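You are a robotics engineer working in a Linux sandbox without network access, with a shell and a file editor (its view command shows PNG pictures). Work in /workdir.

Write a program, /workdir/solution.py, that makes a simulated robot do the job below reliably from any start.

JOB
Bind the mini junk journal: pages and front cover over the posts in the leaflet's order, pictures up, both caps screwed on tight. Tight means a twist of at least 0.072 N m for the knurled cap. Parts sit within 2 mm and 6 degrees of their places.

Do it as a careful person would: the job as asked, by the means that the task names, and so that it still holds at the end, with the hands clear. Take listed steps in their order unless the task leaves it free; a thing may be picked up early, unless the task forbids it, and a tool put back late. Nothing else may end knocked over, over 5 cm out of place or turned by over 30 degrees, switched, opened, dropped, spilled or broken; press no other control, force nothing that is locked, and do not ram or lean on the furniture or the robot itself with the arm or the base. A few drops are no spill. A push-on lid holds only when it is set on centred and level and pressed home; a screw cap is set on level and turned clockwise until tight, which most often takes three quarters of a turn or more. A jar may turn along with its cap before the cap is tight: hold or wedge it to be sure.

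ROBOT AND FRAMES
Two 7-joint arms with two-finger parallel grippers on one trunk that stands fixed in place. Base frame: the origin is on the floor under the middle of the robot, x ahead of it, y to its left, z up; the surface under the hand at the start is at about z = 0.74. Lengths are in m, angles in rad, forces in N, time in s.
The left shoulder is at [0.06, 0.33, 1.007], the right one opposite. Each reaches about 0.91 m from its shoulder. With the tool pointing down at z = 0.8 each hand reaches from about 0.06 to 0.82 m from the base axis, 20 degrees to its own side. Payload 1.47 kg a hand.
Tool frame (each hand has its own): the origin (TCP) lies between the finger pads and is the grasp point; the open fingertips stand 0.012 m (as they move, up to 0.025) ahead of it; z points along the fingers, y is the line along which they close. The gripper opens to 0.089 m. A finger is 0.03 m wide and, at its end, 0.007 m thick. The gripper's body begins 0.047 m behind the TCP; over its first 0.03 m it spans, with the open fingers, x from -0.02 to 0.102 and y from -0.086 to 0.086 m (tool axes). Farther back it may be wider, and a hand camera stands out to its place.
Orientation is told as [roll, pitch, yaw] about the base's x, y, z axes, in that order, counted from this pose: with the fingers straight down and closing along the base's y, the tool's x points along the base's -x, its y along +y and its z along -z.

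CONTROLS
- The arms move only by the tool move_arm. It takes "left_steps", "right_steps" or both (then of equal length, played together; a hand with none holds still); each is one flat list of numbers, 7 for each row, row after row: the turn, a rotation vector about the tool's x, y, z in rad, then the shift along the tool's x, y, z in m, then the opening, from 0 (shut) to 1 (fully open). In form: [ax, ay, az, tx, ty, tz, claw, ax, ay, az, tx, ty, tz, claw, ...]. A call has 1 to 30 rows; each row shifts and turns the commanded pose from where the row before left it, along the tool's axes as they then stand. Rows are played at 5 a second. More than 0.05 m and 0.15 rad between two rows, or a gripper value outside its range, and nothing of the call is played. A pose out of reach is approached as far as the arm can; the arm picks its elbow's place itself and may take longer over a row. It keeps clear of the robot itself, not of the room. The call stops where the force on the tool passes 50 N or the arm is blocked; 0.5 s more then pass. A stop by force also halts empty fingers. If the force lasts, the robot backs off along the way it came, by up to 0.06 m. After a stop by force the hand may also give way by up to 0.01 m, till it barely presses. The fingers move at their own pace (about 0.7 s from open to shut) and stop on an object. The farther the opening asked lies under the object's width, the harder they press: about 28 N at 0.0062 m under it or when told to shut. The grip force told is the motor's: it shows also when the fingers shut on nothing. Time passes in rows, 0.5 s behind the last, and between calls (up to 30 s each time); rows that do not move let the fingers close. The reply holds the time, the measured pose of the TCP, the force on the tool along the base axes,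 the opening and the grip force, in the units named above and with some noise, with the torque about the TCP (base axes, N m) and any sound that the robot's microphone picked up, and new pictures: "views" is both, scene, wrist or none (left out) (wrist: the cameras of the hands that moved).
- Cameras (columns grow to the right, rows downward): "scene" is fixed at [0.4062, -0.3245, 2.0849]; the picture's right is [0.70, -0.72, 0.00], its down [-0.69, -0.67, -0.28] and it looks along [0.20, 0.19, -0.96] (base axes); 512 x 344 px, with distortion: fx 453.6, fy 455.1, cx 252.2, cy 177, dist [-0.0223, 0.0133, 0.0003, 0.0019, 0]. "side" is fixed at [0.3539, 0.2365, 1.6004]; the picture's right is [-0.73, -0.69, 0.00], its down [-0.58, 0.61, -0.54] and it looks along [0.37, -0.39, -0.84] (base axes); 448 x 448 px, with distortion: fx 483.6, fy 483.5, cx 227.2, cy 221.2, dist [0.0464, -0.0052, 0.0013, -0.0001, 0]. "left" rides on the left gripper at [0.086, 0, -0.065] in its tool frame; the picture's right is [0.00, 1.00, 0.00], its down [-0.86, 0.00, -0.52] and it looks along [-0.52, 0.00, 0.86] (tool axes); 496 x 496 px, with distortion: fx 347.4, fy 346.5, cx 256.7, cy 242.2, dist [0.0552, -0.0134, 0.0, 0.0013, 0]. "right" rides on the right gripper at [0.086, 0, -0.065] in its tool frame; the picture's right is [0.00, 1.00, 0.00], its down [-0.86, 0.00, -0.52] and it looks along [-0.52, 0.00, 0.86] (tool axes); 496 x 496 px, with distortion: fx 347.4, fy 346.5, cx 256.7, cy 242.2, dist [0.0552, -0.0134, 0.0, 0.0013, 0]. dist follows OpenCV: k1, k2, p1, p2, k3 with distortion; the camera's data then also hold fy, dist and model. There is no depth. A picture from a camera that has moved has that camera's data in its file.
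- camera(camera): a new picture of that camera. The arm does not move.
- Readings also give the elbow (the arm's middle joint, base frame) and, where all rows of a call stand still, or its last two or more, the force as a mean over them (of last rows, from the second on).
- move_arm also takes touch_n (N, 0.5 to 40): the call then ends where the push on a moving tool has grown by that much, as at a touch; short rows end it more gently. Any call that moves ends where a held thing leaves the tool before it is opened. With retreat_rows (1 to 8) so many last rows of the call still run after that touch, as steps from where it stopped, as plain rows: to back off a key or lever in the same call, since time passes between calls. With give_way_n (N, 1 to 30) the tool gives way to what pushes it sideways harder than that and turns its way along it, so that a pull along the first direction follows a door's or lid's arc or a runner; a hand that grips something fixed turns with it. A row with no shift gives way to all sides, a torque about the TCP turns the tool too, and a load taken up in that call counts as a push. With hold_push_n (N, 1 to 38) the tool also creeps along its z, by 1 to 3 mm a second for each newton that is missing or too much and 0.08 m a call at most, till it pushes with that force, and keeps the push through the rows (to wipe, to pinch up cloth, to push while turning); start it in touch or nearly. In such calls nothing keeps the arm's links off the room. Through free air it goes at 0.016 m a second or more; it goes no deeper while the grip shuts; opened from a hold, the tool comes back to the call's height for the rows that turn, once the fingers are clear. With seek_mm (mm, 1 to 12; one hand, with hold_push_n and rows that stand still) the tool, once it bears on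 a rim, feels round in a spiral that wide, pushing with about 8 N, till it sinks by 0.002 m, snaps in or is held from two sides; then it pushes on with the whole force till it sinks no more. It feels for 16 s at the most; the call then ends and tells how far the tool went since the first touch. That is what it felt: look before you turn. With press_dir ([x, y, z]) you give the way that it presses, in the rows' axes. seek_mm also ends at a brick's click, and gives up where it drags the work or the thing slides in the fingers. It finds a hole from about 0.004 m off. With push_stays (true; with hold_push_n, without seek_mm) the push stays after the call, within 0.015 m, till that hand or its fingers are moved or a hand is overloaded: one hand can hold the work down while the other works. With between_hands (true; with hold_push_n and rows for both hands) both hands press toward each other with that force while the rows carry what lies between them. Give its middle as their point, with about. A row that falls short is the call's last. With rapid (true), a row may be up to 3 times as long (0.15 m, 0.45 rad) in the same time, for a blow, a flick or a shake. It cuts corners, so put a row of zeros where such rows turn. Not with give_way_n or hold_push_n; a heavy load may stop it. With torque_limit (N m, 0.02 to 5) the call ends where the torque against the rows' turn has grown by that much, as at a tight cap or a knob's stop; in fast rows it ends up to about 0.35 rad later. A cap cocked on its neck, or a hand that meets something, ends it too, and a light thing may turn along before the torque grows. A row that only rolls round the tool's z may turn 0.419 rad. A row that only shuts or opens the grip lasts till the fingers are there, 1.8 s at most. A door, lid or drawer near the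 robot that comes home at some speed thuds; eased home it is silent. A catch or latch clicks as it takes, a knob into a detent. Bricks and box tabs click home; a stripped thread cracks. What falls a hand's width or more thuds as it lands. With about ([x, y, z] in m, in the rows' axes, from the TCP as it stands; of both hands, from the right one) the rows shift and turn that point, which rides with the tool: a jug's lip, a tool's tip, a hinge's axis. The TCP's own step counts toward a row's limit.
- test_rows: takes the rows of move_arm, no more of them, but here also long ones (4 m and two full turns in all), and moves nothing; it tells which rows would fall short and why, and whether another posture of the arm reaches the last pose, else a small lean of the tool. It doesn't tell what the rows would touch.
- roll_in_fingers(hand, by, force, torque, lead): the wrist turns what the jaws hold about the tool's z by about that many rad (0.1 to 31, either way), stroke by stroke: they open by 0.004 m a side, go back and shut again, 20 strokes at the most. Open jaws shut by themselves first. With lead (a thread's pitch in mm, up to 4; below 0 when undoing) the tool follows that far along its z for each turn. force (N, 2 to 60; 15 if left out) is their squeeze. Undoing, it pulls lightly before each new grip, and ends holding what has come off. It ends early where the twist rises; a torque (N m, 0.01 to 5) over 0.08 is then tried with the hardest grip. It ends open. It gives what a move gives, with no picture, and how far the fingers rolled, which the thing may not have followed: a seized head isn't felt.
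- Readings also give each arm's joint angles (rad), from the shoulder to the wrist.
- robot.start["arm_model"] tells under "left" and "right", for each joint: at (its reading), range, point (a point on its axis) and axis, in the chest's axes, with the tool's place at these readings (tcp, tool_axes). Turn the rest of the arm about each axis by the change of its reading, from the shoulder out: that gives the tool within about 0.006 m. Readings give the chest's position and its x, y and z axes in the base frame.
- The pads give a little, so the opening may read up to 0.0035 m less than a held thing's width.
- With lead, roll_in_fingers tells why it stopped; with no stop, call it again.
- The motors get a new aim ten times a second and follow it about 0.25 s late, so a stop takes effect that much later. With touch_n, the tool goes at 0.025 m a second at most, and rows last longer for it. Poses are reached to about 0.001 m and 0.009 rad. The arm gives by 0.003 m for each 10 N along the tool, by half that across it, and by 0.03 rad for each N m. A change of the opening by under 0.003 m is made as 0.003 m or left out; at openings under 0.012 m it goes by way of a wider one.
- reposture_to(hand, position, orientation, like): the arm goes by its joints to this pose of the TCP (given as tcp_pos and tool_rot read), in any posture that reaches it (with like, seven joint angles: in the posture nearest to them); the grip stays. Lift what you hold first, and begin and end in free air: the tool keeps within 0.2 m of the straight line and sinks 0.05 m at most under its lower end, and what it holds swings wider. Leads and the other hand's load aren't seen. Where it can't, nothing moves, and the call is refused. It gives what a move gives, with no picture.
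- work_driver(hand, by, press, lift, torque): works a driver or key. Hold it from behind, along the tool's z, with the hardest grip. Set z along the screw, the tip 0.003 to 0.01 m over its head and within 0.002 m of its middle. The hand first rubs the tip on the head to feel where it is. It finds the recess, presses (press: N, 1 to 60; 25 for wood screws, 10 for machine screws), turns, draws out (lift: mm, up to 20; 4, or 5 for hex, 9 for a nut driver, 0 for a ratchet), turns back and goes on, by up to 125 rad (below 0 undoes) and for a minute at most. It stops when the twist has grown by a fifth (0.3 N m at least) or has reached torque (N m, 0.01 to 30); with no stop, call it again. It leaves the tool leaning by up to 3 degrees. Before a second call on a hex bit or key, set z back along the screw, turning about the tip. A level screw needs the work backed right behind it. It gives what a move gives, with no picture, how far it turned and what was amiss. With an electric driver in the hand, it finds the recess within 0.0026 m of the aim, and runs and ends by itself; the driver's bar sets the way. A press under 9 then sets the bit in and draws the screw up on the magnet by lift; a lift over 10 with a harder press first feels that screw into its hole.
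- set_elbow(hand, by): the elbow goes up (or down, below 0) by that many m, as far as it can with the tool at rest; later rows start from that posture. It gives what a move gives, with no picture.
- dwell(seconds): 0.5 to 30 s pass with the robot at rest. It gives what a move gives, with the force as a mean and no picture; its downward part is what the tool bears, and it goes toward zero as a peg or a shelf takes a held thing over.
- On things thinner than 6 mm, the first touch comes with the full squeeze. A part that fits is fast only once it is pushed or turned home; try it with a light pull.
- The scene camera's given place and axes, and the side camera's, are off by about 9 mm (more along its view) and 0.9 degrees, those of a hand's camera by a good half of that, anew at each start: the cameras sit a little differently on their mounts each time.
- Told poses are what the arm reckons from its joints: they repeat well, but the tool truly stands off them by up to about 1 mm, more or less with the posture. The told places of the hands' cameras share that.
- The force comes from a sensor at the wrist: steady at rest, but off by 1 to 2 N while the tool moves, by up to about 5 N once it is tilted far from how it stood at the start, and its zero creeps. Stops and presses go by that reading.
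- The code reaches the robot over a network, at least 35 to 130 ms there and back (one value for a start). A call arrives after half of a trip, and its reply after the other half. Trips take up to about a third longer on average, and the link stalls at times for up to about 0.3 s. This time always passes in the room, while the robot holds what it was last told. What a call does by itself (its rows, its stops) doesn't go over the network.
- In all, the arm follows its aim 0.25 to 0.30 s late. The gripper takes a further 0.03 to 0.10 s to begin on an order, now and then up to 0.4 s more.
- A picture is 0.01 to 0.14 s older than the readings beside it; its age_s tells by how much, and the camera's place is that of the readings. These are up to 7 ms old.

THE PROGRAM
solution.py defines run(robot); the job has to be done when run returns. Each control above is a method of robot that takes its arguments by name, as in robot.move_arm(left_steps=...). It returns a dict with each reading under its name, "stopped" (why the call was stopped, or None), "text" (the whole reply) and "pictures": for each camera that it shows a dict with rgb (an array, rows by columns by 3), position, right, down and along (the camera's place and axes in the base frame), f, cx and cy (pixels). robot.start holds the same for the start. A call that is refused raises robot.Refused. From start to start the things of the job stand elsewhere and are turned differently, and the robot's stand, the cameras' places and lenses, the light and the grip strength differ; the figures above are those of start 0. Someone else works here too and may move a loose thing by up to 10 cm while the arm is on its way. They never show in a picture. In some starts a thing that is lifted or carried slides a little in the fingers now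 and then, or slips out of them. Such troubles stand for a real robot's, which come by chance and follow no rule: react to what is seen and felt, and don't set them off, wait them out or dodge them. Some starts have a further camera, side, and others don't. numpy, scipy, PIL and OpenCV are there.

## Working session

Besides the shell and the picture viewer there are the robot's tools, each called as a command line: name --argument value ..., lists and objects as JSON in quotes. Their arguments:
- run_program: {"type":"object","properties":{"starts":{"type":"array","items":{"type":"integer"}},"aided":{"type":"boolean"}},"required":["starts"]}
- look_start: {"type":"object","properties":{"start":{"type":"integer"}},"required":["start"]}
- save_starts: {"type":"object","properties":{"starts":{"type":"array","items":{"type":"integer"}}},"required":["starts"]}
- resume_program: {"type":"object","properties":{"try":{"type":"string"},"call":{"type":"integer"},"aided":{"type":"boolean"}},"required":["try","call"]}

Start 0 reads:
time: 0.0
left_tcp_pos: [0.4381, 0.149, 1.0411]
left_tool_rot: [0.0, 0.0, 0.0]
left_force: [0.0, 0.0, 0.0]
left_moment: [0.0, 0.0, 0.0]
left_grip_width: 0.0888
left_grasp_force: 0.2
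left_joint angles: [0.702, -0.209, -0.23, 2.042, -0.049, 1.302, -2.653]
left_elbow: [0.0601, 0.3459, 1.304]
right_tcp_pos: [0.5611, -0.2805, 0.9862]
right_tool_rot: [-0.002, -0.002, -0.001]
right_force: [0.0, 0.0, 0.0]
right_moment: [0.0, 0.0, 0.0]
right_grip_width: 0.0888
right_grasp_force: 0.1
right_joint angles: [1.986, -0.665, -1.555, 1.824, -0.681, 1.381, -2.555]
right_elbow: [0.18, -0.4739, 1.2381]
chest position: [-0.0001, 0.0002, 1.007]
chest axes: [[1.0, -0.0004, 0.0], [0.0004, 1.0, 0.0], [0.0, 0.0, 1.0]]
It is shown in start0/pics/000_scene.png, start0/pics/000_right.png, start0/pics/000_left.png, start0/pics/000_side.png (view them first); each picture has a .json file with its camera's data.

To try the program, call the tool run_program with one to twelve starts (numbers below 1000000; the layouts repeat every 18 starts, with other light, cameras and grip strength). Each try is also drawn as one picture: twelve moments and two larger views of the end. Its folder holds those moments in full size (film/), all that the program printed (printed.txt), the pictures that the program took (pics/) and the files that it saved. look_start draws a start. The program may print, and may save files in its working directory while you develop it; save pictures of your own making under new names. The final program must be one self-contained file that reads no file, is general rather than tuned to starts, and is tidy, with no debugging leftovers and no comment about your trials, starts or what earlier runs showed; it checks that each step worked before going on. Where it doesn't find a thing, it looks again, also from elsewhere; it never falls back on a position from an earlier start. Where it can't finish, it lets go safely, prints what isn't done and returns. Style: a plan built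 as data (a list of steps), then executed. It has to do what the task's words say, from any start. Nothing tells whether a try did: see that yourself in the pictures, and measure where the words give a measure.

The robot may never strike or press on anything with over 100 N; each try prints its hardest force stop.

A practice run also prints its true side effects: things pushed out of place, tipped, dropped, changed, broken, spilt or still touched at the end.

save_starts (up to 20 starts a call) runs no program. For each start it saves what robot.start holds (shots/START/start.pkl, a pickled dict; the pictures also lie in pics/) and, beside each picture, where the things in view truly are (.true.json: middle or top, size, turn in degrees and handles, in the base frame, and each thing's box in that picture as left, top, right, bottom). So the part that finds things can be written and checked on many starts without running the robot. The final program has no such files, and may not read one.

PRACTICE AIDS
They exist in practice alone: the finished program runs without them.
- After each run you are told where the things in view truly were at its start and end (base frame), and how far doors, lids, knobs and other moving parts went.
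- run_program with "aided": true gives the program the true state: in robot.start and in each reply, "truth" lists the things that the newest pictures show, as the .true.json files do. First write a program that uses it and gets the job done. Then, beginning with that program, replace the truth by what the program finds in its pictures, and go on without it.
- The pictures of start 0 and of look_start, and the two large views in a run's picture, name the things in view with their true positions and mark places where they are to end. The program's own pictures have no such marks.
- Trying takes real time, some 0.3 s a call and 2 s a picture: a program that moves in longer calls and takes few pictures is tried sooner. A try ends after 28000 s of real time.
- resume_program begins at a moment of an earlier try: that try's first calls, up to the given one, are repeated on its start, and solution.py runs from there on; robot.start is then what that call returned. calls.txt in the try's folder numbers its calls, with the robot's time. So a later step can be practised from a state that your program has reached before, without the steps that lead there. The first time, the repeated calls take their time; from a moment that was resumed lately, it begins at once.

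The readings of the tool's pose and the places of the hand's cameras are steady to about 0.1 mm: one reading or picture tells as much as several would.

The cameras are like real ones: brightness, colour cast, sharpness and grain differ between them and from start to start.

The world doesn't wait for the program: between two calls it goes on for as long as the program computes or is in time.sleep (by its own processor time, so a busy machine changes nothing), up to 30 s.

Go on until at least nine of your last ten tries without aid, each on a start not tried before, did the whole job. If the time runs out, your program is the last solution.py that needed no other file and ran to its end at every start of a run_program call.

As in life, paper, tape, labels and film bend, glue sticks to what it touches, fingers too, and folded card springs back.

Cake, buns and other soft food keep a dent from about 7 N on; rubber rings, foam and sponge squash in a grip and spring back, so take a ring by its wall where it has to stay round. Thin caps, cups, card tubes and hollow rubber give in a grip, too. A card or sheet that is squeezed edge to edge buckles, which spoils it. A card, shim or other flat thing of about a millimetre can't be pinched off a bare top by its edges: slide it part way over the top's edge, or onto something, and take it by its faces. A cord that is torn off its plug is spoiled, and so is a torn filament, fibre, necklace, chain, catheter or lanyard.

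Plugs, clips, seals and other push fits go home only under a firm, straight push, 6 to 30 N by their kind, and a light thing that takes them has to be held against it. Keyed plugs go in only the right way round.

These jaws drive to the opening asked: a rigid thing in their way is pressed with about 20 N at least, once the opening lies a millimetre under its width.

```bash
cd /workdir; ls -laR . | head -60; for f in start0/pics/*.json; do echo $f; cat $f; echo; done
```

```text
.:
total 16
drwxr-xr-x  4 agent agent 4096 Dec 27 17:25 .
drwxr-xr-x 22 root  root  4096 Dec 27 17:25 ..
drwxr-xr-x  2 agent agent 4096 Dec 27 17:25 pics
drwxr-xr-x  3 agent agent 4096 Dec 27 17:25 start0

./pics:
total 8
drwxr-xr-x 2 agent agent 4096 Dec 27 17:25 .
drwxr-xr-x 4 agent agent 4096 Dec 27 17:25 ..

./start0:
total 12
drwxr-xr-x 3 agent agent 4096 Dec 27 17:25 .
drwxr-xr-x 4 agent agent 4096 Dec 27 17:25 ..
drwxr-xr-x 2 agent agent 4096 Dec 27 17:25 pics

./start0/pics:
total 1144
drwxr-xr-x 2 agent agent   4096 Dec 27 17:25 .
drwxr-xr-x 3 agent agent   4096 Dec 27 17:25 ..
-rw-r--r-- 1 agent agent    271 Jan  1  1970 000_left.json
-rw-r--r-- 1 agent agent 257583 Jan  1  1970 000_left.png
-rw-r--r-- 1 agent agent    271 Jan  1  1970 000_right.json
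-rw-r--r-- 1 agent agent 330836 Jan  1  1970 000_right.png
-rw-r--r-- 1 agent agent    275 Jan  1  1970 000_scene.json
-rw-r--r-- 1 agent agent 258006 Jan  1  1970 000_scene.png
-rw-r--r-- 1 agent agent    277 Jan  1  1970 000_side.json
-rw-r--r-- 1 agent agent 296041 Jan  1  1970 000_side.png
start0/pics/000_left.json
{"position": [0.3523, 0.1489, 1.1048], "right": [0.0007, 1.0, 0.0003], "down": [0.8555, -0.0008, 0.5177], "along": [0.5177, -0.0002, -0.8555], "f": 347.4, "cx": 256.7, "cy": 242.2, "fy": 346.5, "dist": [0.0552, -0.0134, 0.0, 0.0013, 0], "model": "radial", "age_s": 0.041}
start0/pics/000_right.json
{"position": [0.475, -0.2812, 1.0513], "right": [0.0012, 1.0, -0.001], "down": [0.8548, -0.0005, 0.5189], "along": [0.5189, -0.0014, -0.8548], "f": 347.4, "cx": 256.7, "cy": 242.2, "fy": 346.5, "dist": [0.0552, -0.0134, 0.0, 0.0013, 0], "model": "radial", "age_s": 0.032}
start0/pics/000_scene.json
{"position": [0.4062, -0.3245, 2.0849], "right": [0.6978, -0.7163, 0.0], "down": [-0.6883, -0.6705, -0.2767], "along": [0.1982, 0.1931, -0.961], "f": 453.6, "cx": 252.2, "cy": 177.0, "fy": 455.1, "dist": [-0.0223, 0.0133, 0.0003, 0.0019, 0], "model": "radial", "age_s": 0.03}
start0/pics/000_side.json
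{"position": [0.3539, 0.2365, 1.6004], "right": [-0.7263, -0.6873, 0.0], "down": [-0.5773, 0.6101, -0.5427], "along": [0.373, -0.3942, -0.8399], "f": 483.6, "cx": 227.2, "cy": 221.2, "fy": 483.5, "dist": [0.0464, -0.0052, 0.0013, -0.0001, 0], "model": "radial", "age_s": 0.035}
```

View /workdir/start0/pics/000_scene.png

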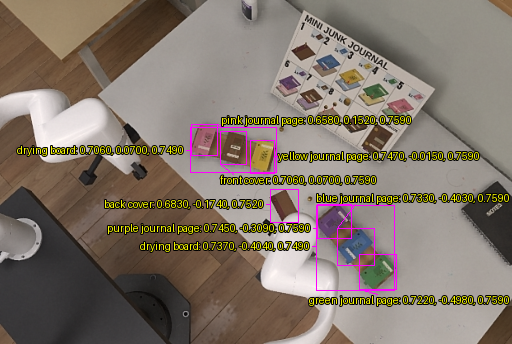

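View /workdir/start0/pics/000_right.png

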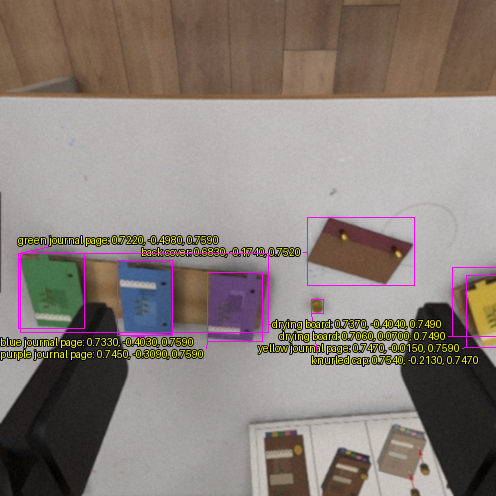

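View /workdir/start0/pics/000_left.png

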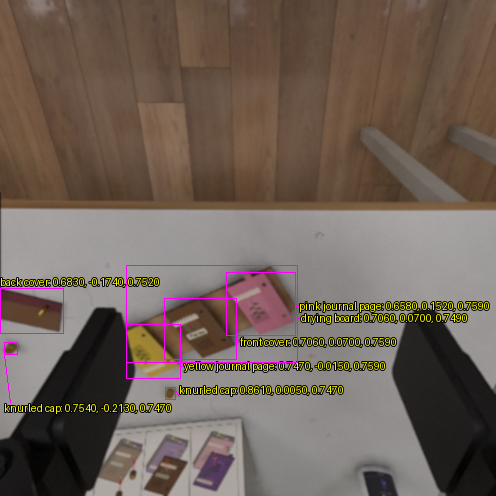

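View /workdir/start0/pics/000_side.png

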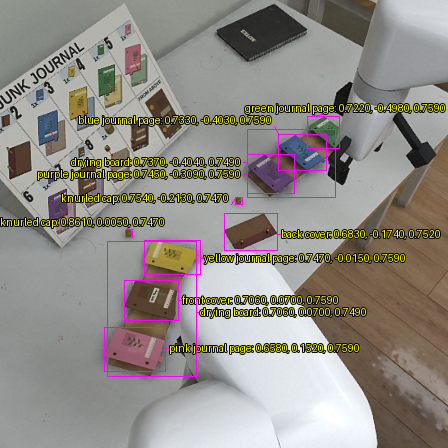

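save_starts --starts '[0,1,2,3,4,5,6,7,8,9,10,11,12,13,14,15,16,17]'

```text
shots/0: start.pkl, pics/000_scene.true.json, pics/000_right.true.json, pics/000_left.true.json, pics/000_side.true.json
shots/1: start.pkl, pics/000_scene.true.json, pics/000_right.true.json, pics/000_left.true.json, pics/000_side.true.json
shots/2: start.pkl, pics/000_scene.true.json, pics/000_right.true.json, pics/000_left.true.json, pics/000_side.true.json
shots/3: start.pkl, pics/000_scene.true.json, pics/000_right.true.json, pics/000_left.true.json, pics/000_side.true.json
shots/4: start.pkl, pics/000_scene.true.json, pics/000_right.true.json, pics/000_left.true.json, pics/000_side.true.json
shots/5: start.pkl, pics/000_scene.true.json, pics/000_right.true.json, pics/000_left.true.json, pics/000_side.true.json
shots/6: start.pkl, pics/000_scene.true.json, pics/000_right.true.json, pics/000_left.true.json, pics/000_side.true.json
shots/7: start.pkl, pics/000_scene.true.json, pics/000_right.true.json, pics/000_left.true.json, pics/000_side.true.json
shots/8: start.pkl, pics/000_scene.true.json, pics/000_right.true.json, pics/000_left.true.json, pics/000_side.true.json
shots/9: start.pkl, pics/000_scene.true.json, pics/000_right.true.json, pics/000_left.true.json, pics/000_side.true.json
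shots/10: start.pkl, pics/000_scene.true.json, pics/000_right.true.json, pics/000_left.true.json, pics/000_side.true.json
shots/11: start.pkl, pics/000_scene.true.json, pics/000_right.true.json, pics/000_left.true.json, pics/000_side.true.json
shots/12: start.pkl, pics/000_scene.true.json, pics/000_right.true.json, pics/000_left.true.json, pics/000_side.true.json
shots/13: start.pkl, pics/000_scene.true.json, pics/000_right.true.json, pics/000_left.true.json, pics/000_side.true.json
shots/14: start.pkl, pics/000_scene.true.json, pics/000_right.true.json, pics/000_left.true.json, pics/000_side.true.json
shots/15: start.pkl, pics/000_scene.true.json, pics/000_right.true.json, pics/000_left.true.json, pics/000_side.true.json
shots/16: start.pkl, pics/000_scene.true.json, pics/000_right.true.json, pics/000_left.true.json, pics/000_side.true.json
shots/17: start.pkl, pics/000_scene.true.json, pics/000_right.true.json, pics/000_left.true.json, pics/000_side.true.json
```

```bash
cd /workdir; nproc; free -g; python3 -c "import sys,numpy,scipy,cv2,PIL;print(sys.version,numpy.__version__,scipy.__version__,cv2.__version__,PIL.__version__)"; pip list 2>/dev/null | head -50
```

```text
2
               total        used        free      shared  buff/cache   available
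Mem:               3           0           3           0           0           3
Swap:              0           0           0
3.13.15 (main, Aug  5 2026, 12:25:43) [GCC 15.3.0] 2.3.5 1.16.1 4.12.0 12.3.0
```

```bash
cd /workdir; ls shots/0 shots/0/pics; cat shots/0/pics/000_scene.true.json; echo; cat shots/0/pics/000_right.true.json; echo; python3 -c "
import pickle
d=pickle.load(open('shots/0/start.pkl','rb'))
for k,v in d.items():
    if k=='pictures':
        for c,p in v.items():
            print(c,{a:(b.shape if hasattr(b,'shape') else b) for a,b in p.items()})
    else: print(k,v)
"
```

```text
shots/0:
pics
start.pkl

shots/0/pics:
000_left.json
000_left.png
000_left.true.json
000_right.json
000_right.png
000_right.true.json
000_scene.json
000_scene.png
000_scene.true.json
000_side.json
000_side.png
000_side.true.json
{"time_s": 0.0, "things": [{"name": "back cover", "centre": [0.683, -0.174, 0.752], "size": [0.056, 0.096, 0.024], "yaw": -20.0, "tilt": 0, "foot_top_z": [0.74, 0.764], "box": [270, 189, 298, 222]}, {"name": "blue journal page", "centre": [0.733, -0.403, 0.759], "size": [0.054, 0.101, 0.002], "yaw": -97.0, "tilt": 0, "foot_top_z": [0.758, 0.76], "box": [337, 228, 374, 265]}, {"name": "yellow journal page", "centre": [0.747, -0.015, 0.759], "size": [0.054, 0.101, 0.002], "yaw": -62.0, "tilt": 0, "foot_top_z": [0.758, 0.76], "box": [250, 140, 274, 173]}, {"name": "green journal page", "centre": [0.722, -0.498, 0.759], "size": [0.054, 0.101, 0.002], "yaw": -97.0, "tilt": 0, "foot_top_z": [0.758, 0.76], "box": [359, 254, 396, 289]}, {"name": "pink journal page", "centre": [0.658, 0.152, 0.759], "size": [0.054, 0.101, 0.002], "yaw": -62.0, "tilt": 0, "foot_top_z": [0.758, 0.76], "box": [191, 124, 217, 155]}, {"name": "purple journal page", "centre": [0.745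, -0.309, 0.759], "size": [0.054, 0.101, 0.002], "yaw": -97.0, "tilt": 0, "foot_top_z": [0.758, 0.76], "box": [317, 204, 351, 238]}, {"name": "front cover", "centre": [0.706, 0.07, 0.759], "size": [0.056, 0.096, 0.003], "yaw": -62.0, "tilt": 0, "foot_top_z": [0.758, 0.761], "box": [220, 131, 246, 164]}, {"name": "knurled cap", "centre": [0.861, 0.005, 0.747], "size": [0.013, 0.013, 0.013], "yaw": -170.0, "tilt": 0, "foot_top_z": [0.74, 0.753]}, {"name": "knurled cap", "centre": [0.754, -0.213, 0.747], "size": [0.013, 0.013, 0.013], "yaw": -10.0, "tilt": 0, "foot_top_z": [0.74, 0.753]}, {"name": "drying board", "centre": [0.737, -0.404, 0.749], "size": [0.26, 0.08, 0.018], "yaw": -97.0, "tilt": 0, "foot_top_z": [0.74, 0.758], "box": [316, 205, 394, 290]}, {"name": "drying board", "centre": [0.706, 0.07, 0.749], "size": [0.26, 0.08, 0.018], "yaw": -62.0, "tilt": 0, "foot_top_z": [0.74, 0.758], "box": [190, 127, 276, 172]}]}
{"time_s": 0.0, "things": [{"name": "back cover", "centre": [0.683, -0.174, 0.752], "size": [0.056, 0.096, 0.024], "yaw": -20.0, "tilt": 0, "foot_top_z": [0.74, 0.764], "box": [307, 217, 414, 285]}, {"name": "blue journal page", "centre": [0.733, -0.403, 0.759], "size": [0.054, 0.101, 0.002], "yaw": -97.0, "tilt": 0, "foot_top_z": [0.758, 0.76], "box": [117, 260, 172, 335]}, {"name": "yellow journal page", "centre": [0.747, -0.015, 0.759], "size": [0.054, 0.101, 0.002], "yaw": -62.0, "tilt": 0, "foot_top_z": [0.758, 0.76], "box": [466, 275, 516, 347]}, {"name": "green journal page", "centre": [0.722, -0.498, 0.759], "size": [0.054, 0.101, 0.002], "yaw": -97.0, "tilt": 0, "foot_top_z": [0.758, 0.76], "box": [18, 253, 84, 328]}, {"name": "pink journal page", "centre": [0.658, 0.152, 0.759], "size": [0.054, 0.101, 0.002], "yaw": -62.0, "tilt": 0, "foot_top_z":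 [0.758, 0.76]}, {"name": "purple journal page", "centre": [0.745, -0.309, 0.759], "size": [0.054, 0.101, 0.002], "yaw": -97.0, "tilt": 0, "foot_top_z": [0.758, 0.76], "box": [207, 272, 262, 341]}, {"name": "front cover", "centre": [0.706, 0.07, 0.759], "size": [0.056, 0.096, 0.003], "yaw": -62.0, "tilt": 0, "foot_top_z": [0.758, 0.761]}, {"name": "knurled cap", "centre": [0.861, 0.005, 0.747], "size": [0.013, 0.013, 0.013], "yaw": -170.0, "tilt": 0, "foot_top_z": [0.74, 0.753]}, {"name": "knurled cap", "centre": [0.754, -0.213, 0.747], "size": [0.013, 0.013, 0.013], "yaw": -10.0, "tilt": 0, "foot_top_z": [0.74, 0.753], "box": [311, 299, 323, 313]}, {"name": "drying board", "centre": [0.737, -0.404, 0.749], "size": [0.26, 0.08, 0.018], "yaw": -97.0, "tilt": 0, "foot_top_z": [0.74, 0.758], "box": [20, 253, 268, 332]}, {"name": "drying board", "centre": [0.706, 0.07, 0.749], "size": [0.26, 0.08, 0.018], "yaw": -62.0, "tilt": 0, "foot_top_z": [0.74, 0.758], "box": [452, 267, 515, 336]}]}
stopped None
text time: 0.0
left_tcp_pos: [0.4381, 0.149, 1.0411]
left_tool_rot: [0.0, 0.0, 0.0]
left_force: [0.0, 0.0, 0.0]
left_moment: [0.0, 0.0, 0.0]
left_grip_width: 0.0888
left_grasp_force: 0.2
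left_joint angles: [0.702, -0.209, -0.23, 2.042, -0.049, 1.302, -2.653]
left_elbow: [0.0601, 0.3459, 1.304]
right_tcp_pos: [0.5611, -0.2805, 0.9862]
right_tool_rot: [-0.002, -0.002, -0.001]
right_force: [0.0, 0.0, 0.0]
right_moment: [0.0, 0.0, 0.0]
right_grip_width: 0.0888
right_grasp_force: 0.1
right_joint angles: [1.986, -0.665, -1.555, 1.824, -0.681, 1.381, -2.555]
right_elbow: [0.18, -0.4739, 1.2381]
chest position: [-0.0001, 0.0002, 1.007]
chest axes: [[1.0, -0.0004, 0.0], [0.0004, 1.0, 0.0], [0.0, 0.0, 1.0]]
time 0.0
left_tcp_pos [0.4381, 0.149, 1.0411]
left_tool_rot [0.0, 0.0, 0.0]
left_force [0.0, 0.0, 0.0]
left_moment [0.0, 0.0, 0.0]
left_grip_width 0.0888
left_grasp_force 0.2
left_joint angles [0.702, -0.209, -0.23, 2.042, -0.049, 1.302, -2.653]
left_elbow [0.0601, 0.3459, 1.304]
right_tcp_pos [0.5611, -0.2805, 0.9862]
right_tool_rot [-0.002, -0.002, -0.001]
right_force [0.0, 0.0, 0.0]
right_moment [0.0, 0.0, 0.0]
right_grip_width 0.0888
right_grasp_force 0.1
right_joint angles [1.986, -0.665, -1.555, 1.824, -0.681, 1.381, -2.555]
right_elbow [0.18, -0.4739, 1.2381]
chest position [-0.0001, 0.0002, 1.007]
chest axes [[1.0, -0.0004, 0.0], [0.0004, 1.0, 0.0], [0.0, 0.0, 1.0]]
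scene {'position': (3,), 'right': (3,), 'down': (3,), 'along': (3,), 'f': 453.6, 'cx': 252.2, 'cy': 177.0, 'fy': 455.1, 'dist': (5,), 'model': 'radial', 'age_s': 0.03, 'rgb': (344, 512, 3)}
right {'position': (3,), 'right': (3,), 'down': (3,), 'along': (3,), 'f': 347.4, 'cx': 256.7, 'cy': 242.2, 'fy': 346.5, 'dist': (5,), 'model': 'radial', 'age_s': 0.032, 'rgb': (496, 496, 3)}
left {'position': (3,), 'right': (3,), 'down': (3,), 'along': (3,), 'f': 347.4, 'cx': 256.7, 'cy': 242.2, 'fy': 346.5, 'dist': (5,), 'model': 'radial', 'age_s': 0.041, 'rgb': (496, 496, 3)}
side {'position': (3,), 'right': (3,), 'down': (3,), 'along': (3,), 'f': 483.6, 'cx': 227.2, 'cy': 221.2, 'fy': 483.5, 'dist': (5,), 'model': 'radial', 'age_s': 0.035, 'rgb': (448, 448, 3)}
arm_model {'left': {'at': [0.70197, -0.20892, -0.23126, 2.04291, -0.04939, 1.30219, -2.65325], 'range': [[-3.05433, 3.05433], [-2.02458, 2.05949], [-3.05433, 3.05433], [-0.05236, 3.15905], [-3.05433, 3.05433], [-1.65806, 3.10669], [-3.05433, 3.05433]], 'point': [[0.06, 0.33, 0.0], [0.06, 0.33, 0.0], [0.0136, 0.3692, 0.2866], [0.0595, 0.3461, 0.2972], [0.371, 0.1848, 0.2811], [0.371, 0.1848, 0.2811], [0.4382, 0.1491, 0.1841]], 'axis': [[0.0, 0.0, -1.0], [0.6457, 0.7636, 0.0], [0.1584, -0.1339, -0.9783], [0.4574, 0.888, -0.0475], [-0.8514, 0.4527, 0.265], [0.4695, 0.8829, 0.0001], [-0.0004, 0.0001, 1.0]], 'slides': [False, False, False, False, False, False, False], 'tcp': [0.4382, 0.1491, 0.0343], 'tool_axes': [[-1.0, 0.0004, -0.0004], [0.0004, 1.0, -0.0001], [0.0004, -0.0001, -1.0]]}, 'right': {'at': [1.98531, -0.6648, -1.55509, 1.82422, -0.68138, 1.3809, -2.55569], 'range': [[-3.05433, 3.05433], [-2.02458, 2.05949], [-3.05433, 3.05433], [-0.05236, 3.15905], [-3.05433, 3.05433], [-1.65806, 3.10669], [-3.05433, 3.05433]], 'point':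 [[0.06, -0.33, 0.0], [0.06, -0.33, 0.0], [0.1328, -0.4954, 0.2306], [0.1806, -0.4737, 0.2311], [0.4974, -0.3222, 0.226], [0.4974, -0.3222, 0.226], [0.5609, -0.2804, 0.1291]], 'axis': [[0.0, 0.0, 1.0], [-0.9153, -0.4028, 0.0], [0.2484, -0.5646, 0.7871], [-0.3314, 0.714, 0.6168], [0.8188, 0.5424, -0.1879], [-0.5526, 0.8334, -0.0023], [0.0019, -0.0015, -1.0]], 'slides': [False, False, False, False, False, False, False], 'tcp': [0.5612, -0.2806, -0.0207], 'tool_axes': [[-1.0, 0.0005, -0.0019], [0.0005, 1.0, -0.0015], [0.0019, -0.0015, -1.0]]}}
```

```bash
cd /workdir; mkdir -p v; cat > mont.py <<'E'
import pickle,cv2,numpy as np,json
def load(s): return pickle.load(open(f'shots/{s}/start.pkl','rb'))
for g in range(3):
    ims=[]
    for s in range(g*6,g*6+6):
        d=load(s); im=d['pictures']['scene']['rgb'][...,::-1].copy()
        im=cv2.resize(im,(640,430)); cv2.putText(im,str(s),(5,25),0,1,(0,255,255),2); ims.append(im)
    cv2.imwrite(f'v/scene{g}.png',np.vstack([np.hstack(ims[:3]),np.hstack(ims[3:])]))
for s in range(18):
    d=load(s)
    T={}
    print('---',s,list(d['pictures']),d['left_tcp_pos'],d['right_tcp_pos'],d['chest position'], d['pictures']['scene']['rgb'].shape,d['pictures']['left']['f'],d['pictures']['left']['rgb'].shape)
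    seen=set()
    for c in d['pictures']:
        for t in json.load(open(f'shots/{s}/pics/000_{c}.true.json'))['things']:
            k=(t['name'],tuple(t['centre']))
            if k in seen: continue
            seen.add(k); print('  ',t['name'],t['centre'],t['size'],t['yaw'],t['tilt'])
E
python3 mont.py
```

```text
--- 0 ['scene', 'right', 'left', 'side'] [0.4381, 0.149, 1.0411] [0.5611, -0.2805, 0.9862] [-0.0001, 0.0002, 1.007] (344, 512, 3) 347.4 (496, 496, 3)
   back cover [0.683, -0.174, 0.752] [0.056, 0.096, 0.024] -20.0 0
   blue journal page [0.733, -0.403, 0.759] [0.054, 0.101, 0.002] -97.0 0
   yellow journal page [0.747, -0.015, 0.759] [0.054, 0.101, 0.002] -62.0 0
   green journal page [0.722, -0.498, 0.759] [0.054, 0.101, 0.002] -97.0 0
   pink journal page [0.658, 0.152, 0.759] [0.054, 0.101, 0.002] -62.0 0
   purple journal page [0.745, -0.309, 0.759] [0.054, 0.101, 0.002] -97.0 0
   front cover [0.706, 0.07, 0.759] [0.056, 0.096, 0.003] -62.0 0
   knurled cap [0.861, 0.005, 0.747] [0.013, 0.013, 0.013] -170.0 0
   knurled cap [0.754, -0.213, 0.747] [0.013, 0.013, 0.013] -10.0 0
   drying board [0.737, -0.404, 0.749] [0.26, 0.08, 0.018] -97.0 0
   drying board [0.706, 0.07, 0.749] [0.26, 0.08, 0.018] -62.0 0
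--- 1 ['scene', 'right', 'left', 'side'] [0.4207, 0.1914, 1.0833] [0.4335, -0.1627, 1.0285] [-0.0, -0.0, 1.0071] (344, 512, 3) 347.4 (496, 496, 3)
   back cover [0.716, -0.111, 0.752] [0.056, 0.096, 0.024] -108.0 0
   blue journal page [0.679, -0.299, 0.759] [0.054, 0.101, 0.002] -89.0 0
   yellow journal page [0.651, -0.014, 0.759] [0.054, 0.101, 0.002] -86.0 0
   green journal page [0.68, -0.394, 0.759] [0.054, 0.101, 0.002] -89.0 0
   pink journal page [0.637, 0.175, 0.759] [0.054, 0.101, 0.002] -86.0 0
   purple journal page [0.678, -0.204, 0.759] [0.054, 0.101, 0.002] -89.0 0
   front cover [0.648, 0.081, 0.759] [0.056, 0.096, 0.003] -86.0 0
   knurled cap [0.73, 0.123, 0.747] [0.013, 0.013, 0.013] -156.0 0
   knurled cap [0.783, -0.175, 0.747] [0.013, 0.013, 0.013] 176.0 0
   drying board [0.683, -0.298, 0.749] [0.26, 0.08, 0.018] -89.0 0
   drying board [0.648, 0.081, 0.749] [0.26, 0.08, 0.018] -86.0 0
--- 2 ['scene', 'right', 'left', 'side'] [0.437, 0.1519, 1.0635] [0.3889, -0.2505, 1.0537] [0.0, -0.0001, 1.0069] (344, 512, 3) 347.4 (496, 496, 3)
   back cover [0.687, -0.065, 0.752] [0.056, 0.096, 0.024] -111.0 0
   blue journal page [0.634, -0.293, 0.759] [0.054, 0.101, 0.002] -112.0 0
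   yellow journal page [0.551, -0.088, 0.759] [0.054, 0.101, 0.002] -89.0 0
   green journal page [0.599, -0.382, 0.759] [0.054, 0.101, 0.002] -112.0 0
   pink journal page [0.548, 0.102, 0.759] [0.054, 0.101, 0.002] -89.0 0
   purple journal page [0.669, -0.205, 0.759] [0.054, 0.101, 0.002] -112.0 0
   front cover [0.553, 0.007, 0.759] [0.056, 0.096, 0.003] -89.0 0
   knurled cap [0.678, 0.097, 0.747] [0.013, 0.013, 0.013] -24.0 0
   knurled cap [0.75, -0.224, 0.747] [0.013, 0.013, 0.013] 81.0 0
   drying board [0.553, 0.007, 0.749] [0.26, 0.08, 0.018] -89.0 0
   drying board [0.638, -0.295, 0.749] [0.26, 0.08, 0.018] -112.0 0
--- 3 ['scene', 'right', 'left', 'side'] [0.3871, 0.0577, 1.063] [0.3978, -0.2367, 1.0588] [-0.0001, 0.0001, 1.0071] (344, 512, 3) 347.4 (496, 496, 3)
   back cover [0.721, -0.204, 0.752] [0.056, 0.096, 0.024] -80.0 0
   blue journal page [0.651, -0.433, 0.759] [0.054, 0.101, 0.002] -106.0 0
   yellow journal page [0.632, -0.107, 0.759] [0.054, 0.101, 0.002] -69.0 0
   green journal page [0.624, -0.524, 0.759] [0.054, 0.101, 0.002] -106.0 0
   pink journal page [0.563, 0.07, 0.759] [0.054, 0.101, 0.002] -69.0 0
   purple journal page [0.677, -0.341, 0.759] [0.054, 0.101, 0.002] -106.0 0
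   front cover [0.601, -0.017, 0.759] [0.056, 0.096, 0.003] -69.0 0
   knurled cap [0.717, -0.074, 0.747] [0.013, 0.013, 0.013] 175.0 0
   knurled cap [0.807, -0.273, 0.747] [0.013, 0.013, 0.013] 175.0 0
   drying board [0.601, -0.017, 0.749] [0.26, 0.08, 0.018] -69.0 0
   drying board [0.654, -0.434, 0.749] [0.26, 0.08, 0.018] -106.0 0
--- 4 ['scene', 'right', 'left', 'side'] [0.3868, 0.0603, 1.0514] [0.3989, -0.3549, 1.0636] [-0.0001, 0.0, 1.0071] (344, 512, 3) 347.4 (496, 496, 3)
   back cover [0.728, -0.26, 0.752] [0.056, 0.096, 0.024] -100.0 0
   blue journal page [0.673, -0.46, 0.759] [0.054, 0.101, 0.002] -86.0 0
   yellow journal page [0.695, -0.156, 0.759] [0.054, 0.101, 0.002] -67.0 0
   green journal page [0.679, -0.555, 0.759] [0.054, 0.101, 0.002] -86.0 0
   pink journal page [0.621, 0.019, 0.759] [0.054, 0.101, 0.002] -67.0 0
   purple journal page [0.667, -0.365, 0.759] [0.054, 0.101, 0.002] -86.0 0
   front cover [0.662, -0.067, 0.759] [0.056, 0.096, 0.003] -67.0 0
   knurled cap [0.776, -0.058, 0.747] [0.013, 0.013, 0.013] 171.0 0
   knurled cap [0.794, -0.362, 0.747] [0.013, 0.013, 0.013] 159.0 0
   drying board [0.662, -0.067, 0.749] [0.26, 0.08, 0.018] -67.0 0
   drying board [0.677, -0.459, 0.749] [0.26, 0.08, 0.018] -86.0 0
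--- 5 ['scene', 'right', 'left', 'side'] [0.4624, 0.0169, 1.0361] [0.5379, -0.3411, 0.9935] [0.0, 0.0001, 1.007] (344, 512, 3) 347.4 (496, 496, 3)
   back cover [0.742, -0.214, 0.752] [0.056, 0.096, 0.024] -132.0 0
   blue journal page [0.706, -0.475, 0.759] [0.054, 0.101, 0.002] -74.0 0
   yellow journal page [0.595, -0.22, 0.759] [0.054, 0.101, 0.002] -91.0 0
   green journal page [0.733, -0.567, 0.759] [0.054, 0.101, 0.002] -74.0 0
   pink journal page [0.597, -0.03, 0.759] [0.054, 0.101, 0.002] -91.0 0
   purple journal page [0.679, -0.384, 0.759] [0.054, 0.101, 0.002] -74.0 0
   front cover [0.6, -0.125, 0.759] [0.056, 0.096, 0.003] -91.0 0
   knurled cap [0.844, -0.136, 0.747] [0.013, 0.013, 0.013] -8.0 0
   knurled cap [0.808, -0.305, 0.747] [0.013, 0.013, 0.013] 125.0 0
   drying board [0.709, -0.474, 0.749] [0.26, 0.08, 0.018] -74.0 0
   drying board [0.6, -0.125, 0.749] [0.26, 0.08, 0.018] -91.0 0
--- 6 ['scene', 'right', 'left', 'side'] [0.3974, 0.2367, 1.0432] [0.4307, -0.1709, 1.0289] [0.0001, 0.0, 1.007] (344, 512, 3) 347.4 (496, 496, 3)
   back cover [0.636, -0.07, 0.752] [0.056, 0.096, 0.024] -22.0 0
   blue journal page [0.644, -0.306, 0.759] [0.054, 0.101, 0.002] -88.0 0
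   yellow journal page [0.662, 0.056, 0.759] [0.054, 0.101, 0.002] -103.0 0
   green journal page [0.647, -0.401, 0.759] [0.054, 0.101, 0.002] -88.0 0
   pink journal page [0.704, 0.242, 0.759] [0.054, 0.101, 0.002] -103.0 0
   purple journal page [0.641, -0.212, 0.759] [0.054, 0.101, 0.002] -88.0 0
   front cover [0.687, 0.148, 0.759] [0.056, 0.096, 0.003] -103.0 0
   knurled cap [0.823, 0.017, 0.747] [0.013, 0.013, 0.013] 92.0 0
   knurled cap [0.848, -0.138, 0.747] [0.013, 0.013, 0.013] -156.0 0
   drying board [0.648, -0.306, 0.749] [0.26, 0.08, 0.018] -88.0 0
   drying board [0.687, 0.148, 0.749] [0.26, 0.08, 0.018] -103.0 0
--- 7 ['scene', 'right', 'left', 'side'] [0.4863, 0.221, 0.9977] [0.5584, -0.1929, 0.9817] [-0.0001, 0.0002, 1.007] (344, 512, 3) 347.4 (496, 496, 3)
   back cover [0.712, -0.059, 0.752] [0.056, 0.096, 0.024] 135.0 0
   blue journal page [0.64, -0.285, 0.759] [0.054, 0.101, 0.002] -66.0 0
   yellow journal page [0.706, 0.054, 0.759] [0.054, 0.101, 0.002] -84.0 0
   green journal page [0.678, -0.372, 0.759] [0.054, 0.101, 0.002] -66.0 0
   pink journal page [0.686, 0.243, 0.759] [0.054, 0.101, 0.002] -84.0 0
   purple journal page [0.602, -0.198, 0.759] [0.054, 0.101, 0.002] -66.0 0
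   front cover [0.7, 0.149, 0.759] [0.056, 0.096, 0.003] -84.0 0
   knurled cap [0.822, 0.08, 0.747] [0.013, 0.013, 0.013] -145.0 0
   knurled cap [0.809, -0.153, 0.747] [0.013, 0.013, 0.013] 44.0 0
   drying board [0.643, -0.283, 0.749] [0.26, 0.08, 0.018] -66.0 0
   drying board [0.7, 0.149, 0.749] [0.26, 0.08, 0.018] -84.0 0
--- 8 ['scene', 'right', 'left', 'side'] [0.458, 0.0651, 0.9876] [0.3789, -0.2664, 1.0835] [0.0, 0.0, 1.0072] (344, 512, 3) 347.4 (496, 496, 3)
   back cover [0.737, -0.204, 0.752] [0.056, 0.096, 0.024] -175.0 0
   blue journal page [0.618, -0.437, 0.759] [0.054, 0.101, 0.002] -56.0 0
   yellow journal page [0.67, -0.087, 0.759] [0.054, 0.101, 0.002] -79.0 0
   green journal page [0.671, -0.515, 0.759] [0.054, 0.101, 0.002] -56.0 0
   pink journal page [0.633, 0.099, 0.759] [0.054, 0.101, 0.002] -79.0 0
   purple journal page [0.564, -0.358, 0.759] [0.054, 0.101, 0.002] -56.0 0
   front cover [0.655, 0.007, 0.759] [0.056, 0.096, 0.003] -79.0 0
   knurled cap [0.76, -0.115, 0.747] [0.013, 0.013, 0.013] 171.0 0
   knurled cap [0.779, -0.383, 0.747] [0.013, 0.013, 0.013] 141.0 0
   drying board [0.655, 0.007, 0.749] [0.26, 0.08, 0.018] -79.0 0
   drying board [0.621, -0.434, 0.749] [0.26, 0.08, 0.018] -56.0 0
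--- 9 ['scene', 'right', 'left', 'side'] [0.4364, 0.1536, 1.0674] [0.5407, -0.2121, 0.9736] [-0.0002, -0.0, 1.007] (344, 512, 3) 347.4 (496, 496, 3)
   back cover [0.714, -0.121, 0.752] [0.056, 0.096, 0.024] -117.0 0
   blue journal page [0.651, -0.366, 0.759] [0.054, 0.101, 0.002] -122.0 0
   yellow journal page [0.615, 0.009, 0.759] [0.054, 0.101, 0.002] -90.0 0
   green journal page [0.6, -0.446, 0.759] [0.054, 0.101, 0.002] -122.0 0
   pink journal page [0.615, 0.199, 0.759] [0.054, 0.101, 0.002] -90.0 0
   purple journal page [0.702, -0.285, 0.759] [0.054, 0.101, 0.002] -122.0 0
   front cover [0.619, 0.104, 0.759] [0.056, 0.096, 0.003] -90.0 0
   knurled cap [0.804, -0.079, 0.747] [0.013, 0.013, 0.013] -173.0 0
   knurled cap [0.793, -0.225, 0.747] [0.013, 0.013, 0.013] -58.0 0
   drying board [0.654, -0.368, 0.749] [0.26, 0.08, 0.018] -122.0 0
   drying board [0.619, 0.104, 0.749] [0.26, 0.08, 0.018] -90.0 0
--- 10 ['scene', 'right', 'left', 'side'] [0.4478, 0.1157, 0.9866] [0.4224, -0.1901, 1.0717] [-0.0002, -0.0001, 1.0071] (344, 512, 3) 347.4 (496, 496, 3)
   back cover [0.751, -0.153, 0.752] [0.056, 0.096, 0.024] -88.0 0
   blue journal page [0.655, -0.427, 0.759] [0.054, 0.101, 0.002] -107.0 0
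   yellow journal page [0.591, 0.034, 0.759] [0.054, 0.101, 0.002] -118.0 0
   green journal page [0.627, -0.518, 0.759] [0.054, 0.101, 0.002] -107.0 0
   pink journal page [0.681, 0.201, 0.759] [0.054, 0.101, 0.002] -118.0 0
   purple journal page [0.683, -0.336, 0.759] [0.054, 0.101, 0.002] -107.0 0
   front cover [0.639, 0.116, 0.759] [0.056, 0.096, 0.003] -118.0 0
   knurled cap [0.742, -0.083, 0.747] [0.013, 0.013, 0.013] 159.0 0
   knurled cap [0.782, -0.297, 0.747] [0.013, 0.013, 0.013] -50.0 0
   drying board [0.639, 0.116, 0.749] [0.26, 0.08, 0.018] -118.0 0
--- 11 ['scene', 'right', 'left', 'side'] [0.4094, 0.2162, 1.0535] [0.4358, -0.1546, 0.9982] [-0.0002, 0.0001, 1.007] (344, 512, 3) 347.4 (496, 496, 3)
   back cover [0.723, -0.074, 0.752] [0.056, 0.096, 0.024] -132.0 0
   blue journal page [0.649, -0.286, 0.759] [0.054, 0.101, 0.002] -72.0 0
   yellow journal page [0.661, 0.077, 0.759] [0.054, 0.101, 0.002] -87.0 0
   green journal page [0.678, -0.376, 0.759] [0.054, 0.101, 0.002] -72.0 0
   pink journal page [0.652, 0.267, 0.759] [0.054, 0.101, 0.002] -87.0 0
   purple journal page [0.621, -0.195, 0.759] [0.054, 0.101, 0.002] -72.0 0
   front cover [0.66, 0.172, 0.759] [0.056, 0.096, 0.003] -87.0 0
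   knurled cap [0.765, 0.075, 0.747] [0.013, 0.013, 0.013] 157.0 0
   knurled cap [0.762, -0.224, 0.747] [0.013, 0.013, 0.013] 157.0 0
   drying board [0.653, -0.284, 0.749] [0.26, 0.08, 0.018] -72.0 0
   drying board [0.66, 0.172, 0.749] [0.26, 0.08, 0.018] -87.0 0
--- 12 ['scene', 'right', 'left', 'side'] [0.4191, 0.1965, 1.0207] [0.4343, -0.1621, 1.002] [-0.0, -0.0, 1.0071] (344, 512, 3) 347.4 (496, 496, 3)
   back cover [0.653, -0.075, 0.752] [0.056, 0.096, 0.024] 81.0 0
   blue journal page [0.623, -0.368, 0.759] [0.054, 0.101, 0.002] -66.0 0
   yellow journal page [0.685, 0.042, 0.759] [0.054, 0.101, 0.002] -64.0 0
   green journal page [0.661, -0.455, 0.759] [0.054, 0.101, 0.002] -66.0 0
   pink journal page [0.6, 0.213, 0.759] [0.054, 0.101, 0.002] -64.0 0
   purple journal page [0.585, -0.281, 0.759] [0.054, 0.101, 0.002] -66.0 0
   front cover [0.646, 0.129, 0.759] [0.056, 0.096, 0.003] -64.0 0
   knurled cap [0.747, -0.074, 0.747] [0.013, 0.013, 0.013] -123.0 0
   knurled cap [0.758, -0.231, 0.747] [0.013, 0.013, 0.013] -56.0 0
   drying board [0.646, 0.129, 0.749] [0.26, 0.08, 0.018] -64.0 0
   drying board [0.626, -0.366, 0.749] [0.26, 0.08, 0.018] -66.0 0
--- 13 ['scene', 'right', 'left', 'side'] [0.5564, 0.1629, 0.9766] [0.4125, -0.2106, 1.0232] [0.0002, 0.0, 1.0072] (344, 512, 3) 347.4 (496, 496, 3)
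   back cover [0.749, -0.214, 0.752] [0.056, 0.096, 0.024] 25.0 0
   blue journal page [0.601, -0.393, 0.759] [0.054, 0.101, 0.002] -92.0 0
   yellow journal page [0.604, -0.038, 0.759] [0.054, 0.101, 0.002] -113.0 0
   green journal page [0.599, -0.488, 0.759] [0.054, 0.101, 0.002] -92.0 0
   pink journal page [0.68, 0.136, 0.759] [0.054, 0.101, 0.002] -113.0 0
   purple journal page [0.604, -0.298, 0.759] [0.054, 0.101, 0.002] -92.0 0
   front cover [0.645, 0.047, 0.759] [0.056, 0.096, 0.003] -113.0 0
   knurled cap [0.659, -0.184, 0.747] [0.013, 0.013, 0.013] -177.0 0
   knurled cap [0.73, -0.394, 0.747] [0.013, 0.013, 0.013] -164.0 0
   drying board [0.645, 0.047, 0.749] [0.26, 0.08, 0.018] -113.0 0
   drying board [0.605, -0.393, 0.749] [0.26, 0.08, 0.018] -92.0 0
--- 14 ['scene', 'right', 'left', 'side'] [0.4147, 0.2054, 1.0297] [0.4245, -0.1839, 1.026] [-0.0001, -0.0001, 1.0072] (344, 512, 3) 347.4 (496, 496, 3)
   back cover [0.721, -0.06, 0.752] [0.056, 0.096, 0.024] -97.0 0
   blue journal page [0.617, -0.255, 0.759] [0.054, 0.101, 0.002] -63.0 0
   yellow journal page [0.551, 0.079, 0.759] [0.054, 0.101, 0.002] -105.0 0
   green journal page [0.66, -0.34, 0.759] [0.054, 0.101, 0.002] -63.0 0
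   pink journal page [0.599, 0.263, 0.759] [0.054, 0.101, 0.002] -105.0 0
   purple journal page [0.575, -0.17, 0.759] [0.054, 0.101, 0.002] -63.0 0
   front cover [0.578, 0.17, 0.759] [0.056, 0.096, 0.003] -105.0 0
   knurled cap [0.761, 0.066, 0.747] [0.013, 0.013, 0.013] -160.0 0
   knurled cap [0.765, -0.254, 0.747] [0.013, 0.013, 0.013] 9.0 0
   drying board [0.578, 0.17, 0.749] [0.26, 0.08, 0.018] -105.0 0
   drying board [0.621, -0.253, 0.749] [0.26, 0.08, 0.018] -63.0 0
--- 15 ['scene', 'right', 'left', 'side'] [0.4307, 0.1678, 1.0551] [0.4344, -0.2359, 1.0638] [0.0002, -0.0, 1.0069] (344, 512, 3) 347.4 (496, 496, 3)
   back cover [0.705, -0.191, 0.752] [0.056, 0.096, 0.024] -113.0 0
   blue journal page [0.639, -0.393, 0.759] [0.054, 0.101, 0.002] -72.0 0
   yellow journal page [0.666, -0.048, 0.759] [0.054, 0.101, 0.002] -88.0 0
   green journal page [0.667, -0.483, 0.759] [0.054, 0.101, 0.002] -72.0 0
   pink journal page [0.659, 0.142, 0.759] [0.054, 0.101, 0.002] -88.0 0
   purple journal page [0.61, -0.302, 0.759] [0.054, 0.101, 0.002] -72.0 0
   front cover [0.666, 0.047, 0.759] [0.056, 0.096, 0.003] -88.0 0
   knurled cap [0.787, -0.02, 0.747] [0.013, 0.013, 0.013] -158.0 0
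   knurled cap [0.817, -0.247, 0.747] [0.013, 0.013, 0.013] -115.0 0
   drying board [0.666, 0.047, 0.749] [0.26, 0.08, 0.018] -88.0 0
   drying board [0.642, -0.392, 0.749] [0.26, 0.08, 0.018] -72.0 0
--- 16 ['scene', 'right', 'left', 'side'] [0.4363, 0.1542, 1.0309] [0.4398, -0.1449, 1.055] [-0.0001, -0.0, 1.0071] (344, 512, 3) 347.4 (496, 496, 3)
   back cover [0.697, -0.096, 0.752] [0.056, 0.096, 0.024] -88.0 0
   blue journal page [0.717, -0.304, 0.759] [0.054, 0.101, 0.002] -91.0 0
   yellow journal page [0.658, 0.058, 0.759] [0.054, 0.101, 0.002] -76.0 0
   green journal page [0.715, -0.399, 0.759] [0.054, 0.101, 0.002] -91.0 0
   pink journal page [0.613, 0.242, 0.759] [0.054, 0.101, 0.002] -76.0 0
   purple journal page [0.719, -0.209, 0.759] [0.054, 0.101, 0.002] -91.0 0
   front cover [0.639, 0.151, 0.759] [0.056, 0.096, 0.003] -76.0 0
   knurled cap [0.819, 0.052, 0.747] [0.013, 0.013, 0.013] -157.0 0
   knurled cap [0.806, -0.168, 0.747] [0.013, 0.013, 0.013] -102.0 0
   drying board [0.639, 0.151, 0.749] [0.26, 0.08, 0.018] -76.0 0
   drying board [0.721, -0.304, 0.749] [0.26, 0.08, 0.018] -91.0 0
--- 17 ['scene', 'right', 'left', 'side'] [0.3836, 0.0787, 1.0636] [0.4977, -0.3213, 1.0083] [-0.0001, 0.0001, 1.007] (344, 512, 3) 347.4 (496, 496, 3)
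   back cover [0.729, -0.228, 0.752] [0.056, 0.096, 0.024] -83.0 0
   blue journal page [0.727, -0.466, 0.759] [0.054, 0.101, 0.002] -100.0 0
   yellow journal page [0.66, -0.066, 0.759] [0.054, 0.101, 0.002] -94.0 0
   green journal page [0.711, -0.559, 0.759] [0.054, 0.101, 0.002] -100.0 0
   pink journal page [0.674, 0.124, 0.759] [0.054, 0.101, 0.002] -94.0 0
   purple journal page [0.743, -0.372, 0.759] [0.054, 0.101, 0.002] -100.0 0
   front cover [0.67, 0.029, 0.759] [0.056, 0.096, 0.003] -94.0 0
   knurled cap [0.859, -0.071, 0.747] [0.013, 0.013, 0.013] -176.0 0
   knurled cap [0.827, -0.39, 0.747] [0.013, 0.013, 0.013] 156.0 0
   drying board [0.731, -0.466, 0.749] [0.26, 0.08, 0.018] -100.0 0
   drying board [0.67, 0.029, 0.749] [0.26, 0.08, 0.018] -94.0 0
```

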